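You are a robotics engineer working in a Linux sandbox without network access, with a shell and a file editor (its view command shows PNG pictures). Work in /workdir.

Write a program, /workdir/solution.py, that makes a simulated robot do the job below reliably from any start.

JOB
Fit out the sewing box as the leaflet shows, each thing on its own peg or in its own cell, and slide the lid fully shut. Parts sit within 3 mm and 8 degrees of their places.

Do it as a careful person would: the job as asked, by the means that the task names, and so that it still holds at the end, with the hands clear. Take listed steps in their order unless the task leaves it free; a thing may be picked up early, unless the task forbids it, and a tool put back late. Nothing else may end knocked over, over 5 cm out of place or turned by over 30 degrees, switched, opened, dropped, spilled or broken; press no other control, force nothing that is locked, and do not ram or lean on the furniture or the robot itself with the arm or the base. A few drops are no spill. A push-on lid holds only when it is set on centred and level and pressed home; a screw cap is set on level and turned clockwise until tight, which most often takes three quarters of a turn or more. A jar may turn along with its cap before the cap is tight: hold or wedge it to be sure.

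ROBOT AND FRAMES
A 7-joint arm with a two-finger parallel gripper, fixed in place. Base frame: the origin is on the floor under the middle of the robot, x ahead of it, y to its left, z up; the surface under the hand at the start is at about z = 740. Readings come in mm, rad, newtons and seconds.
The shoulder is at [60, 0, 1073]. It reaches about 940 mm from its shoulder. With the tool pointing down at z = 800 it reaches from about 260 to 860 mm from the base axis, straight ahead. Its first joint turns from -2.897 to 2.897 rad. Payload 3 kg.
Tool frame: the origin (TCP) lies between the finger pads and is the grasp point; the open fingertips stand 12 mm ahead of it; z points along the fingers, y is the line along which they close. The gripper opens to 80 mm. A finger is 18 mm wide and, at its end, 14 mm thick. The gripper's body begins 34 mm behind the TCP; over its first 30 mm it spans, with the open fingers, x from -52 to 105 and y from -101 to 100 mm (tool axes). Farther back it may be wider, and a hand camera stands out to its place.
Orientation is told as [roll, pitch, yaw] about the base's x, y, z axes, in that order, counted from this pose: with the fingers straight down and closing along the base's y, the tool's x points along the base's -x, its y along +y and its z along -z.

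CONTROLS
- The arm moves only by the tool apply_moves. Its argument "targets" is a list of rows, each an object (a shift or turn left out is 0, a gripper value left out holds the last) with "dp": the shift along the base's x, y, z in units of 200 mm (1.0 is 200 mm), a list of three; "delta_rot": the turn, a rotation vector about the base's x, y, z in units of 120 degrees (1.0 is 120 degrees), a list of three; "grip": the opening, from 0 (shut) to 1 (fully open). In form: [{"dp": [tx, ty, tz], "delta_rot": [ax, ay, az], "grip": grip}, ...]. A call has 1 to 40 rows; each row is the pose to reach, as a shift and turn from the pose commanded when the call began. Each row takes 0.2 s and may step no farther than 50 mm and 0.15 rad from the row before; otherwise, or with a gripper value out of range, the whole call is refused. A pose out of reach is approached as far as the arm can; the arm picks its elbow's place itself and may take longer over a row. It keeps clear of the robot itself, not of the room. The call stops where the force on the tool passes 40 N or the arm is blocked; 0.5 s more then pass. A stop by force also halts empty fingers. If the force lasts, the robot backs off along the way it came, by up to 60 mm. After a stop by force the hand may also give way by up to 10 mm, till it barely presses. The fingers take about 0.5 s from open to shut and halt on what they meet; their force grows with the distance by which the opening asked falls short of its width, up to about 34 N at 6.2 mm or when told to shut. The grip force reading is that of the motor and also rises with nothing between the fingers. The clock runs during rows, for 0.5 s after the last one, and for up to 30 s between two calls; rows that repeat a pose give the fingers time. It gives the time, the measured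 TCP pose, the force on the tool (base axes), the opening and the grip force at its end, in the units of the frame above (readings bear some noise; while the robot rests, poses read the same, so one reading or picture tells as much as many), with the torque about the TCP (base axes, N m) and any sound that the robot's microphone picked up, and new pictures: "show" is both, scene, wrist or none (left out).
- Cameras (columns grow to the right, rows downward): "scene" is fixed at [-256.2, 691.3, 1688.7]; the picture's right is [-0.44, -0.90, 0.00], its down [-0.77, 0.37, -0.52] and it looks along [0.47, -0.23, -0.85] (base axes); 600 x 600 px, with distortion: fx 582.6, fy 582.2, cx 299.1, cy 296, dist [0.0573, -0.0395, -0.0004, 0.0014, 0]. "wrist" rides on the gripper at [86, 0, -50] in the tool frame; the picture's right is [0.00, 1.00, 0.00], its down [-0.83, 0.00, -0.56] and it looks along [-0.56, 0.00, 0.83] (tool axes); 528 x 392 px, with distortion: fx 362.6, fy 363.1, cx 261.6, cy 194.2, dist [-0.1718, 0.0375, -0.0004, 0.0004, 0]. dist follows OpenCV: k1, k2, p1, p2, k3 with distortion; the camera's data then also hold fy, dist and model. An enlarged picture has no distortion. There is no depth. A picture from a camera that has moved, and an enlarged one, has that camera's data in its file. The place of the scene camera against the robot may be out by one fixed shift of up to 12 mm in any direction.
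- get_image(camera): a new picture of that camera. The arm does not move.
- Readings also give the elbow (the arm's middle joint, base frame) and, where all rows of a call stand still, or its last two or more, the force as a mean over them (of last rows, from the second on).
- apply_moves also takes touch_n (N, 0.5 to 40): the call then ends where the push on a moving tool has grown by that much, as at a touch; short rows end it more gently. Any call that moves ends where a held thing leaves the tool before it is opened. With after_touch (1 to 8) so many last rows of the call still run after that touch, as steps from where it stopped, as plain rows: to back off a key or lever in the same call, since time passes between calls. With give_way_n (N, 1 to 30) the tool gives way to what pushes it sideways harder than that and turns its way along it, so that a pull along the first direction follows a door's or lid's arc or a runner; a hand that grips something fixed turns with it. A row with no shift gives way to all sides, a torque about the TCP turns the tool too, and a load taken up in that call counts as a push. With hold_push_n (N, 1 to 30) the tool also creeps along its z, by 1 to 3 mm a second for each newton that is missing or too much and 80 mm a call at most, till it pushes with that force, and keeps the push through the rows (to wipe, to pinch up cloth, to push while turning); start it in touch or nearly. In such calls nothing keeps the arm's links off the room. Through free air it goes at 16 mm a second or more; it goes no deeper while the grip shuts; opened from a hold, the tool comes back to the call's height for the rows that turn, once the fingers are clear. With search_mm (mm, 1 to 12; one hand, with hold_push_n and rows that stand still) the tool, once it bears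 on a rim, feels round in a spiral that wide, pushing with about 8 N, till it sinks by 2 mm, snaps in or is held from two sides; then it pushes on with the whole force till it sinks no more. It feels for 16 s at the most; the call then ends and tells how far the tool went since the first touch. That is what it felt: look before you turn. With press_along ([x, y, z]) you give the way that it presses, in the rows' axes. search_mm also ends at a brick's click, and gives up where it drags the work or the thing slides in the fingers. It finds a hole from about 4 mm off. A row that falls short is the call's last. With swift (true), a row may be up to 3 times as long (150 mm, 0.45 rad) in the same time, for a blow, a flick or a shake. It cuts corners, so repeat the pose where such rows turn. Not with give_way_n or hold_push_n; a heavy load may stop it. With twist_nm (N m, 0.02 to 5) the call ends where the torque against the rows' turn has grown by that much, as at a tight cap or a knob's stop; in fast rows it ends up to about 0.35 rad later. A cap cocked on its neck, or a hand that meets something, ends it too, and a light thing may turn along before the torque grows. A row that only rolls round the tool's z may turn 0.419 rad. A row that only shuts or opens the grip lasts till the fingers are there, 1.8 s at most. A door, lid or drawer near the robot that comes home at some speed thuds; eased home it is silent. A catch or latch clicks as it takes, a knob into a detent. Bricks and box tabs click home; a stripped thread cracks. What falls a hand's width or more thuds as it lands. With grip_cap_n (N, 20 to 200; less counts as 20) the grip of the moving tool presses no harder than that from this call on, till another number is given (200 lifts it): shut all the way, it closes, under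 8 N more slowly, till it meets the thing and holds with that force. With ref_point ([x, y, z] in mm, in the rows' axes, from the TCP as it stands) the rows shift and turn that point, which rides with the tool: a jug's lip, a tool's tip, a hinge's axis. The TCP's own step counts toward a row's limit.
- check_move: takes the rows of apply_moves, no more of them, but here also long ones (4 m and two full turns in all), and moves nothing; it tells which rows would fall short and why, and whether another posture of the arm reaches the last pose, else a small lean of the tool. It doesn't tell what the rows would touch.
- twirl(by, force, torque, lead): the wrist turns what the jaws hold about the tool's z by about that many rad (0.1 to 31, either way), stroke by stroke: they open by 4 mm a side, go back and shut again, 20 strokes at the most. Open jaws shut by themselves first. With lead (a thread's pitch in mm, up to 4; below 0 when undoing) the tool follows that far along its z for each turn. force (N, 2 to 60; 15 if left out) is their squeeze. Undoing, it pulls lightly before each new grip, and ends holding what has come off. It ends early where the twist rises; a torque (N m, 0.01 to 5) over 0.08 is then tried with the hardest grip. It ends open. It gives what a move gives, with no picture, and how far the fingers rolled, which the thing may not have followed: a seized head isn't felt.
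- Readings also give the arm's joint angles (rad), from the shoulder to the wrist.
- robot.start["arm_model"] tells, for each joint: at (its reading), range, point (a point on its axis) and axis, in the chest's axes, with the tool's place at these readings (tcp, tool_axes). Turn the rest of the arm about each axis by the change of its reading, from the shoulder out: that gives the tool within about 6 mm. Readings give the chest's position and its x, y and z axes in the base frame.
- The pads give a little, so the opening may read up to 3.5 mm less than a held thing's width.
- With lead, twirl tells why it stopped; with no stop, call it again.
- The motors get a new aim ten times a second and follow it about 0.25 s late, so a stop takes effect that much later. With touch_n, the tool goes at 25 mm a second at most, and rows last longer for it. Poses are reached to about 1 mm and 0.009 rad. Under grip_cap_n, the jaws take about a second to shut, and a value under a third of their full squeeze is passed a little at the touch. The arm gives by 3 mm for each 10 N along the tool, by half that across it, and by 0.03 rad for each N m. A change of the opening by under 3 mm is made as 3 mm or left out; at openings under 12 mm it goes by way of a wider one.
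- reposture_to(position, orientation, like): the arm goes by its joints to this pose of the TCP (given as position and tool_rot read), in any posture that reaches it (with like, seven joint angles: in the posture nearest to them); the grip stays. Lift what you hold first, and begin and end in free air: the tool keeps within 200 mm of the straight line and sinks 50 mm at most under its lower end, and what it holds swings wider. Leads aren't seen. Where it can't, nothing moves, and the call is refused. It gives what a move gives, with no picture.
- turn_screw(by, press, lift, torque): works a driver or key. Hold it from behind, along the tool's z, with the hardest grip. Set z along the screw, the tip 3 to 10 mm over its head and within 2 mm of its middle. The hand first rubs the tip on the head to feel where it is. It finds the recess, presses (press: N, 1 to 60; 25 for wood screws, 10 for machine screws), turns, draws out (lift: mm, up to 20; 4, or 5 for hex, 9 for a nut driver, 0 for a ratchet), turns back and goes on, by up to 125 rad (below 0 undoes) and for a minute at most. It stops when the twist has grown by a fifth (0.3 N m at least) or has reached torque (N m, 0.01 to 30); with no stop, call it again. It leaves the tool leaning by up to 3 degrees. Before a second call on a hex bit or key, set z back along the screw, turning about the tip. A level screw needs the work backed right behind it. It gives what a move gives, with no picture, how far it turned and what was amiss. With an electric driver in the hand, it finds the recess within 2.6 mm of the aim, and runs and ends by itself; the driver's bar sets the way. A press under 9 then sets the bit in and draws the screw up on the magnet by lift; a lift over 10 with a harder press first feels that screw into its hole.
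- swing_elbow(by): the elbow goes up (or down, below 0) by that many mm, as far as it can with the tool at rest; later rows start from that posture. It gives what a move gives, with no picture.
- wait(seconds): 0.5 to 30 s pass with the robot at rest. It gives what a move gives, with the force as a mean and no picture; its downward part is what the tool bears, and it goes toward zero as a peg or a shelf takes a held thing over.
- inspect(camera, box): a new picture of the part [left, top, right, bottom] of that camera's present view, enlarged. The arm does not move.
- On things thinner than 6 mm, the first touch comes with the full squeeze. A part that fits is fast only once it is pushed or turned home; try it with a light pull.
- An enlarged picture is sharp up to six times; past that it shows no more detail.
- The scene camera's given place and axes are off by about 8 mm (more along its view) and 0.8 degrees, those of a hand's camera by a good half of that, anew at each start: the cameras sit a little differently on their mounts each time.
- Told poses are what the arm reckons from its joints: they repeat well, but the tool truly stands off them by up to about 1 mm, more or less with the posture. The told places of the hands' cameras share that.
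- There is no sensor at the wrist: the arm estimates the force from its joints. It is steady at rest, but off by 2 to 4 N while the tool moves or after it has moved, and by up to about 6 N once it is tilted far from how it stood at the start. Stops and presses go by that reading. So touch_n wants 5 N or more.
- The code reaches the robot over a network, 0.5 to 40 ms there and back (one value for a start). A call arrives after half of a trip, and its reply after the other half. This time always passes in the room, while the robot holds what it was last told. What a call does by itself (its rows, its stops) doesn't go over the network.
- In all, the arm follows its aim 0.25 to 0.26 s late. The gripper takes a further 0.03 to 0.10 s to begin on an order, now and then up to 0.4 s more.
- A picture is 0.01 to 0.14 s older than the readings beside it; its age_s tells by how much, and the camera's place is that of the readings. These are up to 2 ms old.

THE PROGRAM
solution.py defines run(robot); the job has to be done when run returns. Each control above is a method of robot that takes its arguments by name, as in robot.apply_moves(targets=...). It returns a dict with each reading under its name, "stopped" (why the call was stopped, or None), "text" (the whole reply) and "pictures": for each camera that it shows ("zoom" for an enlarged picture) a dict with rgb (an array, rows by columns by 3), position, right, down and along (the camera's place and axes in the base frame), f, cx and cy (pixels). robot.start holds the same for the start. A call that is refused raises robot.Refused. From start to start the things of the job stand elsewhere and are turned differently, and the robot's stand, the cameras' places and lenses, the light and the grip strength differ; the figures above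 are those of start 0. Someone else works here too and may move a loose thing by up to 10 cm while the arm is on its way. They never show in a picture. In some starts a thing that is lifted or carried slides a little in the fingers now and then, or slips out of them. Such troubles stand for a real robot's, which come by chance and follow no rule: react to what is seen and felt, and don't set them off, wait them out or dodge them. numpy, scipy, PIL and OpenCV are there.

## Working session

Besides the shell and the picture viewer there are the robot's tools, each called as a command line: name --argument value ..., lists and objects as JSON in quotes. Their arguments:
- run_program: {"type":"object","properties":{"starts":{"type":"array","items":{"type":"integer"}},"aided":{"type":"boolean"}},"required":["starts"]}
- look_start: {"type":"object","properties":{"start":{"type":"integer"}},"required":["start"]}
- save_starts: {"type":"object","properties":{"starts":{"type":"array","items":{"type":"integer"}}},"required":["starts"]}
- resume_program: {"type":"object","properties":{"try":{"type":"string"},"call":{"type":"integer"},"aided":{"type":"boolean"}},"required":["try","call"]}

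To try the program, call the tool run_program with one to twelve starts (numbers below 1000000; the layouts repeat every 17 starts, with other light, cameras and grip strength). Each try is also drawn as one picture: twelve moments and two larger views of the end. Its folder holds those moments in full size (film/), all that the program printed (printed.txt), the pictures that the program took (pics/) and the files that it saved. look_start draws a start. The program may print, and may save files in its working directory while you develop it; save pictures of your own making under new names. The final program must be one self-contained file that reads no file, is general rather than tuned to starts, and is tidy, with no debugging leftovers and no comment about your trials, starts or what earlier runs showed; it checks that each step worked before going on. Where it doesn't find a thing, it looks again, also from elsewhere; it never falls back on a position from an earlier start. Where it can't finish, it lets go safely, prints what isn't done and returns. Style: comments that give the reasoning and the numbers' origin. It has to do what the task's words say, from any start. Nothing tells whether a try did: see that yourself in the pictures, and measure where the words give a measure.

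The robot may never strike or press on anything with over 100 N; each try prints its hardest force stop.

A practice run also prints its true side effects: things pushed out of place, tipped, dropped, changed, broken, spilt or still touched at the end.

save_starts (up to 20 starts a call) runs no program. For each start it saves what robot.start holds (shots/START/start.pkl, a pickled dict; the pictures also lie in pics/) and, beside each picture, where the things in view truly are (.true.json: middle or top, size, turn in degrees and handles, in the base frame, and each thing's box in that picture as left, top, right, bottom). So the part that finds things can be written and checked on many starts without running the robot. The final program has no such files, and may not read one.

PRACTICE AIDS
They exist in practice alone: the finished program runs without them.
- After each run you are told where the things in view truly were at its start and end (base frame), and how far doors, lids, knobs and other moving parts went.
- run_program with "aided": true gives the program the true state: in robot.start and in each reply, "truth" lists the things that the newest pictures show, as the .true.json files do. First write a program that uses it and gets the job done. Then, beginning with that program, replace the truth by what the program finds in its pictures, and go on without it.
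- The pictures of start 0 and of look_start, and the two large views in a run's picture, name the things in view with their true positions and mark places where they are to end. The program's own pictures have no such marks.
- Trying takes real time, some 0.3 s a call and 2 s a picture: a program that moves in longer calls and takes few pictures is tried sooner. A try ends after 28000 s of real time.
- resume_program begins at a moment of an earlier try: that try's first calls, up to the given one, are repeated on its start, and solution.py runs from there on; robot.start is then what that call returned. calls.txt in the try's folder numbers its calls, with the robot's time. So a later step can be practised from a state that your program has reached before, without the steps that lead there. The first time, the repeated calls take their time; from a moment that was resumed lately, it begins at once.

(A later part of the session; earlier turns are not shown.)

```bash
cd /workdir && cat src/d_things.py
```

```text
# ------------------------------------------------------------------ things

def stances(*rests):
    """Turns in which a thing may rest, from (axis, tilt, sweep, count): tilted so
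    about that axis, then turned to count headings over sweep degrees."""
    return [turn(Z, sweep * i / count) @ turn(axis, tilt)
            for axis, tilt, sweep, count in rests for i in range(count)]


def half_turn(axis, z=0.0):
    return shift(z=z) @ turn(axis, 180) @ shift(z=-z)


class Grip:
    """A way to hold a thing: the tool's pose in the thing's frame, the width
    between the pads, and a cost that grows as the hold gets less sure."""

    def __init__(self, pose, width, cost=0.0):
        self.pose, self.width, self.cost = pose, width, cost


def pinch(point, closing, tilt, width, cost):
    """The grip with the middle of the fingertips at a point, closing along that
    heading (0 is the thing's y) and tilted so far about the closing line."""
    return Grip(shift(*point) @ turn(Z, closing) @ turn(Y, tilt) @ DOWN @ shift(z=-TIP), width, cost)


def barrel_grips(width, low, high, tilts, closings=(0,), at=(0, 0)):
    """Grips across a round body that is about that wide from low to high."""
    grips, heights = [], np.arange(low + 0.25, high, 0.5)
    axis = np.c_[np.tile(at, (len(heights), 1)), heights]
    for tilt, closing, depth in itertools.product(tilts, closings, (3.5, 5, 7, 10, 14)):
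        grip = pinch((*at, high - depth if abs(tilt) < 90 else low + depth), closing, tilt, width, 0)
        x, _, z = carry(inv(grip.pose), axis).T
        on_pad = 0.5 * ((abs(x) < 9) & (z < TIP) & (z > TIP - 18)).sum()
        if on_pad >= 3:
            grip.cost = 24 / min(on_pad, 12) - 2
            grips.append(grip)
    return grips


def divider_grips(offsets, ribs=()):
    """By its faces from above; lying on its back it offers only a pair of ribs."""
    grips = [pinch((x, 0, DIVIDER_HEIGHT - depth), closing, tilt, 5, abs(x) / 8 + 14 / depth - 1)
             for x in offsets for depth in (9, 14) for closing in (0, 180) for tilt in (-30, -15, 0, 15, 30)]
    for x, side, tilt in itertools.product(ribs, (-1, 1), (40, 45, 50)):
        # The pads' corner leads; it stays 1 mm clear of the plate.
        y = -3.5 - 9 * np.cos(np.radians(tilt))
        grips.append(pinch((x, y, 25), 90 * side, -side * tilt, 13.5, 6))
    return grips


def block_grips():
    """Its cell leaves no room beside it, so it is best held by two of its pins."""
    grips = []
    for flip, tilt in itertools.product((0, 180), (-30, -15, 0, 15, 30)):
        for depth in (5, 7, 10):
            z, cost = PIN_TOP - depth, 24 / depth - 2
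            grips += [pinch((0, y, z), 90 + flip, tilt, 36.2, cost + 0.5) for y in (-19, 19)]
            grips += [pinch((x, 0, z), flip, tilt, 43.2, cost + 0.5) for x in (-15.5, 15.5)]
        grips += [pinch((0, 0, 8), closing + flip, tilt, width, 0) for closing, width in ((90, 56), (0, 66))]
    return grips


class Kind:
    """What a sort of thing looks like, how it may rest and how it may be held.

    rests: the stances that a search tries; the first is the usual one.
    wobble: how far (degrees, about its own axes) it may be from the nearest of them.
    twins: half turns that only its small details tell from the true pose.
    alike: turns that make no difference to it.
    above: the height from which on it has its colour.
    """

    def __init__(self, name, shape, colour, rests, wobble=7, twins=(), alike=(), above=0, grips=()):
        self.name, self.shape, self.colour, self.grips = name, shape, colour, grips
        self.wobble, self.twins, self.alike = wobble, twins, list(alike) or [np.eye(4)]
        self.core = shape.core[shape.core[:, 2] > above][:40]
        self.stances = [self.grounded(stance) for stance in stances(*rests)]
        self.usual = rests[0][3]
        # For each stance a point near the middle, then a dozen more to test for colour.
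        anchor = self.core[norm(self.core - self.core.mean(0), axis=1).argmin()]
        self.probes = np.array([carry(stance, np.vstack([anchor, self.core[:12]])) for stance in self.stances])

    def grounded(self, stance):
        return shift(z=-carry(stance, self.shape.edges[:, :3])[:, 2].min()) @ stance


UPRIGHT, LEANING = (X, 0, 0, 1), (X, 20, 360, 8)
SPOOL_RESTS = [UPRIGHT, LEANING, (X, 44, 360, 12), (X, 70, 360, 12), (X, 90, 180, 12)]
SPINS = stances((X, 0, 360, 24))
TILTS = (-45, -30, -15, 0, 15, 30, 45)


def spool_kind(name, colour, flange, thread, height, lip, bore):
    either_end = SPINS + [spin @ half_turn(Y, height / 2) for spin in SPINS]
    return Kind(name, spool_shape(flange, thread, height, lip, bore), colour, SPOOL_RESTS,
                alike=either_end, grips=barrel_grips(2 * flange, 0, height, TILTS))


DIVIDER_TURNS = [half_turn(axis, DIVIDER_HEIGHT / 2) for axis in (X, Y, Z)]
BOX = Kind("box", box_shape(), "brown", [(X, 0, 180, 60)], (0.1, 0.1, 1.5), [half_turn(Z)], above=20)
RACK = Kind("divider holder", rack_shape(), "wood", [(X, 0, 180, 45)], (1, 1, 2))
LID = Kind("lid", lid_shape(), "brown", [(X, 0, 360, 120)], 1.5, above=3,
           grips=barrel_grips(23.8, 11.4, 22.1, TILTS[1:-1], range(0, 360, 45), (KNOB_X, 0)))
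LONG = Kind("long divider", divider_shape(109.5, (-SHORT_X, SHORT_X)), "wood",
            [(X, 0, 180, 72), (X, -90, 180, 72)], (6, 2, 1.5), DIVIDER_TURNS,
            grips=divider_grips((0, -18, 18), (-SHORT_X, SHORT_X)))
SHORT = Kind("short divider", divider_shape(39.5, ()), "wood", [(X, 0, 180, 36), (X, 90, 180, 30)], (5, 3, 3),
             alike=[np.eye(4)] + DIVIDER_TURNS, grips=divider_grips((0, -12, 12)))
BLOCK = Kind("bobbin block", block_shape(), "wood", [(X, 0, 180, 30)], 4,
             alike=[np.eye(4), half_turn(Z)], grips=block_grips())
REELS = [spool_kind(f"{colour} reel", colour, 12.95, 12.1, 34, 2, 3.9)
         for colour in ("pink", "orange", "green", "purple")]
BOBBIN = spool_kind("bobbin", "cream", 10.1, 9.3, 11.7, 1, 3.1)
THIMBLE = Kind("thimble", thimble_shape(), "brass", [UPRIGHT, LEANING, (X, 86, 360, 24), (X, 180, 0, 1)], 7,
               [half_turn(X, 10.4)], SPINS, grips=barrel_grips(16.5, 1, 17, TILTS + (-135, 135)))
TAPE = Kind("tape measure", tape_shape(), "yellow", [UPRIGHT, LEANING, (X, 90, 180, 12)],
            grips=barrel_grips(50, 3, 15, TILTS[1:-1], range(0, 360, 10)))
CUSHION = Kind("pincushion", cushion_shape(), "red", [UPRIGHT, LEANING, (X, 90, 360, 16)], above=17,
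               alike=stances((X, 0, 360, 36)), grips=barrel_grips(49.6, 0, 13.7, TILTS))


class Thing:
    def __init__(self, shape, pose):
        self.shape, self.pose = shape, pose

    @property
    def middle(self):
        return carry(self.pose, self.shape.middle)


def distance(things, points, most):
    """How far each point is from the nearest of the things, up to most."""
    flat = points.reshape(-1, 3)
    gaps, low, high = np.full(len(flat), float(most)), flat.min(0), flat.max(0)
    for thing in things:
        if norm(np.clip(thing.middle, low, high) - thing.middle) < thing.shape.radius + most:
            gaps = np.minimum(gaps, thing.shape.distance(carry(inv(thing.pose), flat), most))
    return gaps.reshape(points.shape[:-1])


class Part(Thing):
    """A thing of a known kind; its pose is None while it is not found."""

    def __init__(self, kind):
        super().__init__(kind.shape, None)
        self.kind, self.views = kind, []


# --------------------------------------------------------------- searching

# A true thing has a likeness of 0.4 to 0.8; chance fits mostly stay under 0.3.
LIKELY, SURE = 0.3, 0.42


def likeness(kind, pose, views, cover=()):
    """From 0 to 1, how well the views bear out such a thing at this pose: its edges
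    are there, its colour fills it, and that colour ends at its contour."""
    edges, inside, outside = [], [], []
    for m in match_all(views, kind.shape, pose, cover, 1.0):
        # Edges of a rare direction count for more, or any two parallel lines would do.
        ways = np.rint(np.angle(m.normals @ [1, 1j]) * 4 / np.pi).astype(int) % 4
        shares = np.bincount(ways)[ways] ** -0.5
        edges.append(m.nearest(np.zeros(m.count), m.width(0.3))[1] * shares / shares.mean())
        mask, core = m.view.mask(kind.colour), carry(pose, kind.core)
        inside.append(sample(mask, m.view.project(core[m.view.sees(core, cover)])) / 255)
        outside.append(1 - sample(mask, m.pixels + m.outward * (2 + m.scale))[m.outward.any(1)] / 255)
    if not edges:
        return 0.0
    edges, inside, outside = map(np.concatenate, (edges, inside, outside))
    if len(inside) < 4 or len(outside) < 5:
        return 0.0
    return edges.sum() / (len(edges) + 10) * min(1.0, inside.mean() / 0.8) * (0.45 + 0.55 * outside.mean())


def propose(kind, count, view, level, allowed, cover):
    """Rough poses, with scores, where one view shows something like this kind resting
    at the given level in one of its first count stances; allowed(points) limits where."""
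    mask, shape, probes = view.mask(kind.colour), kind.shape, kind.probes[:count]
    scale = view.scale(view.meet(view.centre[None], level)[0])
    size = 2 * round(4 * scale) + 1
    seeds = cv2.morphologyEx(mask, cv2.MORPH_OPEN, np.ones((3, 3)))
    seeds = (cv2.morphologyEx(seeds, cv2.MORPH_CLOSE, np.ones((size, size))) > 128) & view.valid
    stride = max(1, round(0.8 * shape.step * scale))
    pixels = np.argwhere(seeds[::stride, ::stride])[:, ::-1] * stride
    if not len(pixels):
        return []
    points = view.meet(pixels, level + shape.middle[2])
    keep = allowed(points)
    pixels = pixels[keep][view.sees(points[keep], cover)]

    def flat(offsets):
        return np.rint(offsets).astype(int) @ [1, mask.shape[1]]

    # Within a small tile of the picture, a moved thing is just a moved outline.
    tiles, found = (pixels // (64 * max(1, scale))) @ [1, 100], []
    for tile in np.unique(tiles):
        spots = pixels[tiles == tile]
        origin = spots.mean(0)
        anchors = view.meet(np.tile(origin, (count, 1)), level + probes[:, 0, 2:])
        moves = anchors - probes[:, 0]
        offsets = flat(view.project(probes[:, 1:] + moves[:, None]) - origin)
        filled = mask.take(flat(spots)[:, None] + offsets[:, None], mode="clip").mean(2) / 255
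        for i in np.nonzero(filled.max(1) > 0.7)[0]:
            pose, good = shift(*moves[i]) @ kind.stances[i], filled[i] > 0.7
            sight = unit((view.eye - carry(pose, shape.middle)) @ pose[:3, :3])
            starts, ends = view.project(carry(pose, shape.sketch(tuple(np.rint(8 * sight)))))
            ways = unit(ends - starts) @ [1, 1j]
            grain = view.grain.take(flat(spots[good])[:, None] + flat(starts - origin), mode="clip")
            score = filled[i, good] * np.maximum(-(grain * ways.conj() ** 2).real, 0).mean(1)
            best = view.meet(spots[good][[score.argmax()]], anchors[i, 2])[0]
            found.append((score.max(), shift(*(best - anchors[i])) @ pose, view))
    return found


def best_variant(kind, pose, views, cover):
    """Of the pose, its twins and the nearest plain rest, the one that fits best,
    with its likeness.  The less likely ones have to fit clearly better."""
    shape, poses = kind.shape, [pose]
    if kind is LONG:
        # Its long edges fit as well when it is slid along them.
        slid = [pose @ shift(x) @ ends for x in np.arange(-40, 40, 2) for ends in (np.eye(4), half_turn(Z))]
        best = max(slid, key=lambda p: likeness(kind, p, views[:2], cover))
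        poses = [refine(shape, best, views, spread_of(1, (2, 0.5, 0.5), about=best[:3, :3]), cover)]
    poses += [refine(shape, poses[0] @ twin, views, spread_of(0.8, 30 / shape.radius), cover) for twin in kind.twins]
    score, pose = max(((likeness(kind, p, views, cover) * (0.9 if p[2, 2] < -0.5 else 1), p) for p in poses),
                      key=lambda pair: pair[0])
    up = pose[2, :3]
    rest = min((np.sign(up[2] + 1e-9) * Z, unit([up[0], up[1], 0])), key=lambda axis: angle(axis, up))
    if angle(rest, up) < 20:
        lean = unit(np.cross(pose[:3, :3] @ rest, Z)) * np.radians(angle(rest, up))
        level = nudge(pose, np.r_[0, 0, 0, lean], carry(pose, shape.middle))
        level = refine(shape, level, views, spread_of(1, (0.02, 0.02, 60 / shape.radius)), cover)
        if (level_score := likeness(kind, level, views, cover)) > 0.93 * score:
            return max(score, level_score), level
    return score, pose


def search(kind, views, levels, allowed, cover=(), wanted=1):
    """Poses of things of this kind in the views, as (likeness, pose), best first.
    The unusual stances are tried only if the usual ones leave a doubt."""
    shape, found = kind.shape, []
    for count in sorted({kind.usual, len(kind.stances)}):
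        rough = [guess for view in views for level in levels
                 for guess in propose(kind, count, view, level, allowed, cover)]
        rough.sort(key=lambda guess: -guess[0])
        tried = []
        for score, pose, view in rough:
            if len(tried) == 4 + 4 * wanted or score < 0.4 * rough[0][0]:
                break
            middle = carry(pose, shape.middle)
            near = [other for other in tried if norm(carry(other, shape.middle) - middle) < 0.6 * shape.radius]
            sure = [other for like, other in found if like > SURE]
            if (len(near) >= 3 or any(norm(rotvec(other, pose)) < 0.05 for other in near)
                    or any(norm(carry(other, shape.middle) - middle) < 0.6 * shape.radius for other in sure)):
                continue
            tried.append(pose)
            seeing = [v for v in views if v.sees(carry(pose, kind.core), cover).mean() > 0.4]
            seeing = sorted(seeing, key=lambda v: (v is not view, -v.scale(middle)))[:4]
            # One view leaves the distance open: the thing may stand a board's height lower.
            sight = unit(middle - view.eye)
            across = unit(np.cross(sight, view.pose[:3, 0]))
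            axes = np.c_[across, np.cross(sight, across), sight]
            pose = refine(shape, pose, seeing, spread_of((1.5, 1.5, 6), kind.wobble, axes, pose[:3, :3]), cover)
            if (distance(cover, carry(pose, kind.core), 1) < 0).mean() < 0.3 \
                    and likeness(kind, pose, seeing, cover) > LIKELY / 2:
                found = distinct(kind, found + [best_variant(kind, pose, seeing, cover)])
            if sum(like > SURE for like, _ in found) >= wanted:
                return found
    return found


def distinct(kind, found):
    """The finds, best first, without those that overlap a better one."""
    kept = []
    for score, pose in sorted(found, key=lambda pair: -pair[0]):
        others = [Thing(kind.shape, other) for _, other in kept]
        if (distance(others, carry(pose, kind.core), 3) < 2).mean() < 0.2:
            kept.append((score, pose))
    return kept


def plan_points(views, colours, z, least_area):
    """Points of the level z in big patches that most views show in these colours."""
    share = sum(view.from_above(np.maximum.reduce([view.mask(c) for c in colours]), z).astype(np.float32)
                for view in views)
    seen = sum(view.from_above(np.full_like(view.valid, 255, np.uint8), z).astype(np.float32) for view in views)
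    patches = cv2.morphologyEx(np.uint8(share > 0.6 * seen + 1), cv2.MORPH_OPEN, np.ones((5, 5)))
    _, labels, stats, _ = cv2.connectedComponentsWithStats(patches)
    big = stats[:, cv2.CC_STAT_AREA] * PLAN_STEP ** 2 > least_area
    return np.argwhere(big[labels] & (labels > 0))[:, ::-1] * PLAN_STEP - PLAN_HALF


def find_board(views, top):
    """The blue board's pose, with y away from the robot; None if too little shows."""
    points = plan_points(views, ["deep blue"], top, 12000)
    if len(points) * PLAN_STEP ** 2 < 60000:
        return None
    middle, sides, degrees = cv2.minAreaRect(np.float32(points))
    pose = shift(*middle, top - BOARD_HEIGHT) @ turn(Z, degrees + 90 * (sides[0] < sides[1]))
    return pose @ turn(Z, 180 * (pose[:2, 1] @ middle < 0))


def find_clutter(views, board):
    """Coloured heaps far bigger than any part, as 20 mm posts 60 mm high."""
    points = plan_points(views, ["pink", "yellow", "red", "green", "purple"], board[2, 3] + 30, 4000)
    clutter = Shape(1)
    for x, y in np.unique(points // 20, axis=0) * 20:
        clutter.solid((x, x + 20), (y, y + 20), (0, 60))
    return [Thing(clutter, shift(z=board[2, 3]))] if len(points) else []


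def find_leaflet(views, board):
    """The leaflet behind the board, from points of its print that two views share.
    It leans back by 30 degrees and is 400 x 310 mm; all under it counts as solid."""
    sift, points = cv2.SIFT_create(contrastThreshold=0.01), [np.zeros((0, 3))]
    marks = [(view, *sift.detectAndCompute(view.rgb, np.uint8(view.valid))) for view in views]
    for (a, a_keys, a_codes), (b, b_keys, b_codes) in itertools.combinations(marks, 2):
        pairs = cv2.BFMatcher(crossCheck=True).match(a_codes, b_codes)
        u = unit(a.meet(np.array([a_keys[p.queryIdx].pt for p in pairs]), 0) - a.eye)
        v = unit(b.meet(np.array([b_keys[p.trainIdx].pt for p in pairs]), 0) - b.eye)
        normal = np.cross(u, v)
        reach = (np.cross(b.eye - a.eye, v) * normal).sum(1) / (normal ** 2).sum(1)
        points.append((a.eye + u * reach[:, None])[(abs(unit(normal) @ (b.eye - a.eye)) < 1.2) & (reach > 50)])
    points = carry(inv(board), np.vstack(points))
    points = points[(points[:, 2] > 15) & (points[:, 1] > BOARD_HALF[1])]
    faces = [turn(Z, yaw) @ shift(y=foot) @ turn(X, -30)
             for yaw, foot in grid(np.arange(-25, 25, 0.5), np.arange(BOARD_HALF[1], 400, 2))]
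    hits = [carry(inv(face), points) for face in faces]
    hits = [hit[abs(hit[:, 1]) < 2.5, 0] for hit in hits]
    best = np.argmax([len(xs) for xs in hits])
    if len(hits[best]) < 10:
        return []
    # Its ends aren't seen: take all that a sheet covering most of the points could fill.
    low, high = np.percentile(hits[best], (8, 92))
    sheet = Shape(1).solid((min(high - 400, low), max(low + 400, high)), (-2, 150), (0, 315))
    return [Thing(sheet, board @ faces[best])]
```

```bash
cd /workdir && cat src/e_arm.py src/f_bench.py
```

```text
# --------------------------------------------------------------------- arm

SHOULDER = np.array([60.0, 0.0, 1073.0])
OPEN = 80.0


def twist(poses):
    """The tool's turn about the upright (degrees), its lean left aside."""
    r = poses[..., :3, :3] @ DOWN[:3, :3]
    return np.degrees(np.arctan2(r[..., 1, 0] - r[..., 0, 1], r[..., 0, 0] + r[..., 1, 1]))


def bearing(points):
    return np.degrees(np.arctan2(points[..., 1], points[..., 0] - SHOULDER[0]))


def spin(poses):
    """How far the last joint is from the middle of its range, which spans 164 degrees each way."""
    return wrap(twist(poses) - bearing(poses[..., :3, 3]) - 45)


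def strain(poses):
    """A cost for how awkward each tool pose is; infinite where it is out of reach.

    By the arm's model the wrist's centre lies 207 mm behind the TCP and 88 mm
    toward the shoulder, and the elbow keeps it 205 to 719 mm from the shoulder.
    """
    ahead = poses[..., :3, 2]
    wrist = poses[..., :3, 3] - 207 * ahead - SHOULDER
    reach = norm(wrist - 88 * unit(wrist - (wrist * ahead).sum(-1, keepdims=True) * ahead), axis=-1)
    tilt, turned = np.degrees(np.arccos(np.clip(-ahead[..., 2], -1, 1))), abs(spin(poses))
    roll = np.degrees(np.arcsin(np.clip(poses[..., 2, 1], -1, 1)))
    cost = ((tilt / 25) ** 2 + (roll / 12) ** 2
            + 4 * (ramp(reach, 665, 710) + ramp(reach, 275, 220) + ramp(turned, 110, 150)))
    return np.where((reach > 710) | (reach < 220) | (turned > 150) | (tilt > 58), np.inf, cost)


def route(start, end, stride):
    """Poses on the straight way to end, at most stride mm and 0.13 rad apart.
    The hand turns that way round which keeps the last joint in its range."""
    leans = [rotvec(turn(Z, twist(pose)) @ DOWN, pose) for pose in (start, end)]
    count = int(norm(end[:3, 3] - start[:3, 3]) / stride) + 1
    while True:
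        poses = [start]
        for t in np.arange(1, count + 1) / count:
            point = (1 - t) * start[:3, 3] + t * end[:3, 3]
            upright = turn(Z, bearing(point) + 45 + (1 - t) * spin(start) + t * spin(end)) @ DOWN
            poses.append(nudge(upright, np.r_[point, (1 - t) * leans[0] + t * leans[1]], np.zeros(3)))
        sharpest = max(norm(rotvec(a, b)) for a, b in itertools.pairwise(poses))
        if sharpest <= 0.13:
            return poses[1:]
        count = int(count * sharpest / 0.125) + 1


def raised(pose, z):
    """The pose lifted to at least that height."""
    return shift(z=max(0.0, z - pose[2, 3])) @ pose


@lru_cache(maxsize=100)
def hand_points(opening, fine):
    """Points on the hand in the tool frame, and the extra room that each should get.
    Without fine only the corners are given."""
    def between(low, high, step):
        return np.linspace(low, high, int((high - low) / step) + 2 if fine else 2)

    # A finger by its z: half width, inner and outer face.  It is straight for
    # 18 mm from the tip and then bends outward to its mount.
    zs, halves, inners, outers = np.array([(-34, 11, 11, 26), (-22, 9, 10, 25), (-4, 9, 0, 15), (TIP, 9, 0, 14.3)]).T
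    points = []
    for z in np.unique(np.r_[zs, between(zs[0], TIP, 2.5)]):
        half, inner, outer = (np.interp(z, zs, values) for values in (halves, inners, outers))
        xs, ys = between(-half, half, 3), between(inner, outer, 3)
        points += [(x, s * (opening / 2 + y), z) for x, y in grid(xs, ys) for s in (-1, 1)
                   if z == TIP or abs(x) == half or y == outer]
    fingers = len(points)
    # Body, the block at its back, the camera, and the wrist above them.
    for xs, ys, zs in (((-20, 20), (-101, 101), (-50, -35)), ((-32, 32), (-103, 103), (-100, -55)),
                       ((-52, -28), (-18, 18), (-75, -45)), ((70, 100), (-22, 22), (-69, -47)),
                       ((70, 110), (-22, 22), (-100, -66)), ((-55, 55), (-55, 55), (-280, -100))):
        block = grid(between(*xs, 12), between(*ys, 12), between(*zs, 25))
        points += [p for p in block if p[0] in xs or p[1] in ys or p[2] == zs[1]]
    return np.array(points), 3.0 * (np.arange(len(points)) >= fingers)


def clearance(things, tools, opening, fine=True, most=10.0):
    """The least room, up to most, between the hand and the things at each tool pose."""
    points, extra = hand_points(round(opening), fine)
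    spots = points @ tools[:, :3, :3].transpose(0, 2, 1) + tools[:, None, :3, 3]
    return np.minimum((distance(things, spots, most + 3) - extra).min(1), most)


class Arm:
    """Moves by absolute tool poses, in the frame in which the wrist camera's place is told."""

    def __init__(self, robot):
        self.robot = robot
        camera_says = told_pose(robot.start["pictures"]["wrist"]) @ inv(MOUNT)
        self.offset = camera_says[:3, 3] - robot.start["position"]
        self.read(robot.start)
        self.aim = self.pose

    def read(self, reply):
        self.pose = shift(*(reply["position"] + self.offset))
        self.pose[:3, :3] = Rotation.from_euler("xyz", reply["tool_rot"]).as_matrix() @ DOWN[:3, :3]
        self.opening, self.force = reply["gripper_width"], np.array(reply["ft_force"])

    def rows(self, poses):
        return [{"dp": list((pose[:3, 3] - self.aim[:3, 3]) / 200),
                 "delta_rot": list(rotvec(self.aim, pose) / np.radians(120))} for pose in poses]

    def follow(self, poses, opening=None, **options):
        """Go through the poses; tells whether the last one was reached without a stop."""
        while poses:
            # A row tells its turn from where the call began, so keep that under half a turn.
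            count = next((i for i, p in enumerate(poses[:40]) if norm(rotvec(self.aim, p)) > 2.8), 40)
            leg, poses = poses[:count], poses[count:]
            grip = {} if opening is None else {"grip": min(opening / OPEN, 1.0)}
            reply = self.robot.apply_moves(targets=[row | grip for row in self.rows(leg)], **options)
            self.read(reply)
            miss = np.r_[self.pose[:3, 3] - leg[-1][:3, 3], rotvec(leg[-1], self.pose)]
            if reply["stopped"] or norm(miss[:3]) > 2.5 or norm(miss[3:]) > 0.025:
                self.aim = self.pose
                return False
            # The next rows count from the pose commanded, which the readings only
            # scatter round: follow them slowly.
            self.aim = nudge(leg[-1], 0.25 * miss, leg[-1][:3, 3])
        return True

    def go(self, pose, stride=20):
        return self.follow(route(self.aim, pose, stride))

    def feel(self, pose, slow=15, touch=7):
        """Go there unless something is touched; the last slow mm at 10 mm/s,
        since the arm runs on for a quarter of a second after a touch."""
        way = self.aim[:3, 3] - pose[:3, 3]
        near = shift(*(unit(way) * slow)) @ pose
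        poses = route(self.aim, near, 5) + route(near, pose, 2) if norm(way) > slow else route(self.aim, pose, 2)
        return self.follow(poses, touch_n=touch)

    def rise(self, mm):
        """Straight up, gently at first."""
        start = shift(z=min(mm, 12)) @ self.aim
        return self.follow(route(self.aim, start, 5) + route(start, shift(z=mm) @ self.aim, 20))

    def grip(self, opening):
        self.read(self.robot.apply_moves(targets=[{"grip": min(opening / OPEN, 1.0)}]))

    def can_reach(self, pose):
        high = max(self.aim[2, 3], pose[2, 3] + 80)
        poses = route(raised(self.aim, high), raised(pose, high), 150)
        reply = self.robot.check_move(targets=self.rows(poses[::-4][::-1] + [pose]))
        return reply


# ---------------------------------------------------------------- planning

class Options:
    """One end of a transfer: what each grip costs at each pose that the thing may have
    there.  The costs start too low and are worked out only where they may matter."""

    def __init__(self, grips, poses, costs, obstacles, play):
        self.grips, self.poses, self.obstacles, self.play = grips, poses, obstacles, play
        self.tools = np.array(poses) @ np.array([grip.pose for grip in grips])[:, None]
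        self.plain = strain(self.tools) + costs
        self.costs, self.room = self.plain.copy(), np.zeros(self.plain.shape)
        self.least = self.costs.min(1)
        self.checks = np.zeros(self.plain.shape, int)

    def improve(self, g):
        """Check the best pose for this grip one step further; False if nothing is left to check."""
        best = self.costs[g].argmin()
        if self.checks[g, best] == 2:
            return False
        fine = bool(self.checks[g, best])
        some = [best] if fine else np.nonzero(np.isfinite(self.costs[g]))[0]
        room = clearance(self.obstacles, self.tools[g, some], self.grips[g].width + self.play, fine)
        crowding = np.where(room > 0.4, 12 / np.clip(room, 0.4, 8) - 1.5, np.inf)
        self.room[g, some], self.costs[g, some] = room, self.plain[g, some] + crowding
        self.checks[g, some] += 1
        self.least[g] = self.costs[g].min()
        return True


class Plan:
    """The cheapest grip that suits all ends; for each end the index of the thing's
    pose, the tool's pose and the room round the hand.  Its cost is infinite if none does."""

    def __init__(self, *ends):
        grips = ends[0].grips
        own = np.array([grip.cost for grip in grips])
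        while True:
            totals = own + sum(end.least for end in ends)
            g = totals.argmin()
            if np.isinf(totals[g]) or not any(end.improve(g) for end in ends):
                break
        self.cost, self.grip = totals[g], grips[g]
        self.picks = [end.costs[g].argmin() for end in ends]
        self.tools = [end.tools[g, i] for end, i in zip(ends, self.picks)]
        self.rooms = [end.room[g, i] for end, i in zip(ends, self.picks)]


# ------------------------------------------------------------------- bench

class Stuck(Exception):
    """The job can't go on; the text tells why."""


def aimed(point, yaw, pitch, distance):
    """The tool pose that puts a point in the middle of the wrist picture."""
    return shift(*point) @ turn(Z, yaw) @ turn(Y, pitch) @ DOWN @ shift(*-carry(MOUNT, distance * Z))


class Bench:
    """What is known of the table and the things on it, and the ways to look and move there."""

    def __init__(self, robot, parts):
        self.robot, self.arm, self.camera = robot, Arm(robot), Camera()
        self.parts = parts
        self.box = parts[0]
        self.board = None
        self.ground, self.leaflet, self.clutter = [], [], []
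        self.held, self.hold = None, None       # the part in the fingers and its pose in the tool frame

    def things(self, *but):
        """All that stands on the table; the part in the fingers doesn't count."""
        known = [part for part in self.parts if part.pose is not None and part is not self.held]
        return [thing for thing in known + self.leaflet + self.clutter if thing not in but]

    def obstacles(self, *but):
        return self.ground + self.things(*but)

    def cover(self, *but):
        """All that may hide something."""
        return [thing for thing in self.things(*self.clutter) + [self.held] if thing and thing not in but]

    def in_box(self, points):
        return (abs(carry(inv(self.box.pose), points)[..., :2]) < (118, 75.5)).all(-1)

    def on_table(self, points):
        """Which points lie where a part may be: within 16 cm of the board, and in no other thing."""
        x, y, _ = carry(inv(self.board), points).T
        return (abs(x) < BOARD_HALF[0] + 160) & (y > -BOARD_HALF[1] - 50) & (y < BOARD_HALF[1] + 160)

    # ---- moving

    def travel(self, goal, opening=None):
        """Up, across and down to a pose, as low as leaves the hand and its load 15 mm of room."""
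        arm, obstacles = self.arm, self.obstacles()
        for high in max(arm.aim[2, 3], goal[2, 3]) + np.arange(0, 400, 20):
            start, end = raised(arm.aim, high), raised(goal, high)
            tools = np.array(route(start, end, 15))
            if clearance(obstacles, tools, OPEN, False, 15).min() < 15:
                continue
            if self.held:
                load = carry(self.hold, self.held.shape.skin)
                if distance(obstacles, np.array([carry(tool, load) for tool in tools]), 12).min() < 12:
                    continue
            if clearance(obstacles, tools, OPEN, True, 12).min() >= 12:
                break
        stride, poses = 30 if self.held else 45, []
        for a, b in itertools.pairwise([arm.aim, start, end, goal]):
            if not np.allclose(a, b):
                # The arm lags behind: a repeated row keeps it from cutting the corner.
                poses += route(a, b, stride) + [b]
        return arm.follow(poses, opening)

    # ---- looking

    def snap(self):
        view = View(self.robot.get_image(camera="wrist")["pictures"]["wrist"], self.camera, self.arm.opening)
        if self.held:
            self.held.pose = view.tool @ self.hold
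        return view

    def view_from(self, goal):
        self.travel(goal, None if self.held else OPEN)
        return self.snap()

    def overview(self, point, yaw, pitch, distance):
        """A view from high above, with less pitch where the arm couldn't reach so far."""
        goals = [aimed(point, yaw, less, distance) for less in np.arange(pitch, -30, -3)]
        return self.view_from(next((goal for goal in goals if strain(goal) < 6), goals[-1]))

    def survey(self):
        """Two rows of four views that overlap and cover the board and 15 cm round it."""
        yaw = heading(self.board[:3, 1])
        spots = [(x, -80, 30, 340) for x in (345, 115, -115, -345)]
        spots += [(x, 170, 25, 370) for x in (-345, -115, 115, 345)]
        return [self.overview(carry(self.board, (x, y, 5)), yaw, pitch, far) for x, y, pitch, far in spots]

    def look_at(self, points, far, cover, count=2):
        """Views of these points from different sides, chosen to hide little of them."""
        centre, views = points.mean(0), []
        goals = np.array([aimed(centre, yaw, pitch, far * factor) for yaw, pitch, factor
                          in grid(np.arange(0, 360, 20), (-20, -5, 10, 25), (1, 1.4))])
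        eyes = (goals @ MOUNT)[:, :3, 3]
        room = clearance(self.obstacles(), goals, OPEN, False, 25)
        costs = strain(goals) + 6 * (norm(eyes - centre, axis=1) / far - 1) + np.where(room < 20, np.inf, 0)
        for thing in cover:
            if norm(thing.middle - centre) < thing.shape.radius + 100:
                back = inv(thing.pose)
                costs += [15 * thing.shape.hides(carry(back, points), carry(back, eye)).mean() for eye in eyes]
        for _ in range(count):
            best = (costs + abs(spin(goals) - spin(self.arm.aim)) / 60).argmin()
            views.append(self.view_from(goals[best]))
            costs += 12 * ramp(unit(eyes - centre) @ unit(eyes[best] - centre), np.cos(0.8), np.cos(0.25))
        return views

    def look_at_part(self, part):
        return self.look_at(carry(part.pose, part.kind.core[:16]), 145 + 0.9 * part.shape.radius, self.cover(part))

    def find(self, part, views, near=None, radius=np.inf, wanted=1):
        """Where in the views this part may be, as (likeness, pose), best first."""
        others = self.things(part)

        def allowed(points):
            close = True if near is None else norm((points - near)[:, :2], axis=1) < radius
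            return close & self.on_table(points) & (distance(others, points, 1) > 0)

        top, cover = self.box.pose[2, 3], self.cover(part)
        found = search(part.kind, views, [top - 3], lambda p: allowed(p) & ~self.in_box(p), cover, wanted)
        if near is not None and part is not self.box and self.in_box(near):
            # In the box it may lie on the floor, on the block or on top of a peg.
            levels = top + FLOOR + np.array([0, 14, 28])
            found += search(part.kind, views, levels, lambda p: allowed(p) & self.in_box(p), cover)
        return distinct(part.kind, found)

    def fit(self, part, views, mm=1.5, degrees=4.0):
        """The part's likeness and pose in the views, if it is about where it is thought to be."""
        cover, degrees = self.cover(part), min(degrees, 60 * mm / part.shape.radius)
        pose = refine(part.shape, part.pose, views, spread_of(mm, degrees), cover)
        return best_variant(part.kind, pose, views, cover)

    def guesses(self, part):
        """Places where the part may be, from ever wider searches."""
        if part.pose is not None:
            last = part.middle
            yield part.pose
            last[2] = self.box.pose[2, 3]
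            views = self.look_at(last[None], 300, self.cover(part, *self.parts))
            yield from [pose for _, pose in self.find(part, views, last)[:2]]
        views = self.survey()
        yield from [pose for _, pose in self.find(part, views)[:4]]
        views = self.look_at(self.box.middle[None], 260, [], 3)
        yield from [pose for _, pose in self.find(part, views, self.box.middle, 140)[:2]]

    def locate(self, part):
        """Measure a part from close by, after searching for it if need be."""
        for guess in self.guesses(part):
            part.pose = guess
            views, expected = self.look_at_part(part), part.middle
            found = [self.fit(part, views)]
            if found[0][0] < 0.6:
                found += self.find(part, views, expected, 25 + 0.3 * part.shape.radius)
            if max(score for score, _ in found) < LIKELY:
                found += self.find(part, views, expected)
            score, pose = max(found, key=lambda pair: pair[0])
            if score > LIKELY and norm(carry(pose, part.shape.middle) - expected) > 25:
                part.pose = pose
                views = self.look_at_part(part)
                score, pose = self.fit(part, views)
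            if score > LIKELY:
                part.pose, part.views = pose, views
                return True
        part.pose = None
        return False

    def move_box(self, pose):
        """Note a new pose of the box; what is in it has gone along."""
        change = pose @ inv(self.box.pose)
        for part in self.things(self.box, *self.leaflet, *self.clutter):
            if self.in_box(part.middle):
                part.pose = change @ part.pose
        self.box.pose = pose

    # ---- taking stock

    def rough_board(self):
        """The board as the fixed camera shows it, good to about 3 cm."""
        picture, camera = self.robot.start["pictures"]["scene"], Camera()
        for yaw in (0, 50, -50):
            if yaw:     # the arm may have hidden it
                self.arm.go(shift(*SHOULDER) @ turn(Z, yaw) @ shift(*-SHOULDER) @ self.arm.aim)
                picture = self.robot.get_image(camera="scene")["pictures"]["scene"]
            camera.balance([picture])
            board = find_board([View(picture, camera)], TABLE + BOARD_HEIGHT)
            if board is not None:
                return board
        raise Stuck("the blue board is not in sight")

    def find_box(self, views):
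        """Find the box, and on it calibrate the wrist camera."""
        top = self.board[2, 3] + BOARD_HEIGHT
        rough = [guess for view in views for guess in propose(BOX, BOX.usual, view, top, self.on_table, ())]
        for _, pose, _ in sorted(rough, key=lambda guess: -guess[0])[:3]:
            middle = carry(pose, BOX.shape.middle)
            around = [self.overview(middle, bearing(middle) + yaw, pitch, 290)
                      for yaw, pitch in ((-75, 5), (-40, 35), (0, -10), (45, 30), (90, 0), (130, 25))]
            # Views with the box off their middle keep its heading apart from the camera's roll.
            around += [view for view in views if view.sees(carry(pose, BOX.shape.edges[:, :3])).mean() > 0.4]
            self.camera.error = np.eye(4)
            pose = calibrate(self.camera, BOX.shape, pose, around)
            score, pose = max(((likeness(BOX, p, around), p) for p in (pose, pose @ half_turn(Z))),
                              key=lambda pair: pair[0])
            if score > 0.15:
                return calibrate(self.camera, BOX.shape, pose, around)
        raise Stuck("the sewing box is not in sight")

    def take_stock(self):
        self.board = self.rough_board()
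        views = self.survey()
        self.camera.balance([{"rgb": view.rgb} for view in views])
        self.box.pose = self.find_box(views)
        board = find_board(views, self.box.pose[2, 3])
        if board is None:
            raise Stuck("the blue board is not in sight")
        self.board = board
        self.ground = [Thing(board_shape(), board),
                       Thing(Shape(1).solid((-900, 900), (-600, 600), (-200, 0)), board)]
        self.leaflet, self.clutter = find_leaflet(views[4:], board), find_clutter(views, board)
        # Big things first: they hide the small ones.
        for kind in sorted({part.kind for part in self.parts[1:]}, key=lambda k: (k is not RACK, -k.shape.radius, k.name)):
            parts = [part for part in self.parts if part.kind is kind]
            for part, (score, pose) in zip(parts, self.find(parts[0], views, wanted=len(parts))):
                part.pose = pose
        self.touch_board()

    def free_spots(self, outlines):
        """For each set of points (about the origin), the shift to the best spot for them on the board."""
        spots = carry(self.board, grid(np.arange(-330, 331, 15), np.arange(-150, 151, 15), [BOARD_HEIGHT]))
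        awkward = abs(norm((spots - SHOULDER)[:, :2], axis=1) - 540) / 12
        shifts = []
        for outline in outlines:
            points = spots[:, None] + outline
            room = distance(self.things(), points, 70).min(1)
            inward = (BOARD_HALF - abs(carry(inv(self.board), points)[..., :2])).min((1, 2))
            scores = np.where((room > 6) & (inward > 5), room + np.minimum(inward, 50) - awkward, -np.inf)
            shifts.append(shift(*spots[scores.argmax()]) if np.isfinite(scores.max()) else None)
        return shifts

    def touch_board(self):
        """Tie the arm's height to the camera's: shallow grips leave no room for the
        millimetre or two by which they differ."""
        arm, spot = self.arm, self.free_spots([np.zeros((1, 3))])[0]
        tools = np.array([spot @ turn @ DOWN @ shift(z=-TIP) for turn in SPINS])
        tool = tools[(strain(tools) - clearance(self.things(), tools, 0, most=30)).argmin()]
        self.travel(shift(z=15) @ tool, 0)
        arm.feel(shift(z=4) @ tool, 0)
        arm.follow(route(arm.aim, shift(z=-4) @ tool, 1), touch_n=5)
        error = tool[2, 3] - arm.pose[2, 3]
        if abs(error) < 3.5:
            arm.offset[2] += error
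            arm.aim = shift(z=error) @ arm.aim
        arm.rise(40)
```

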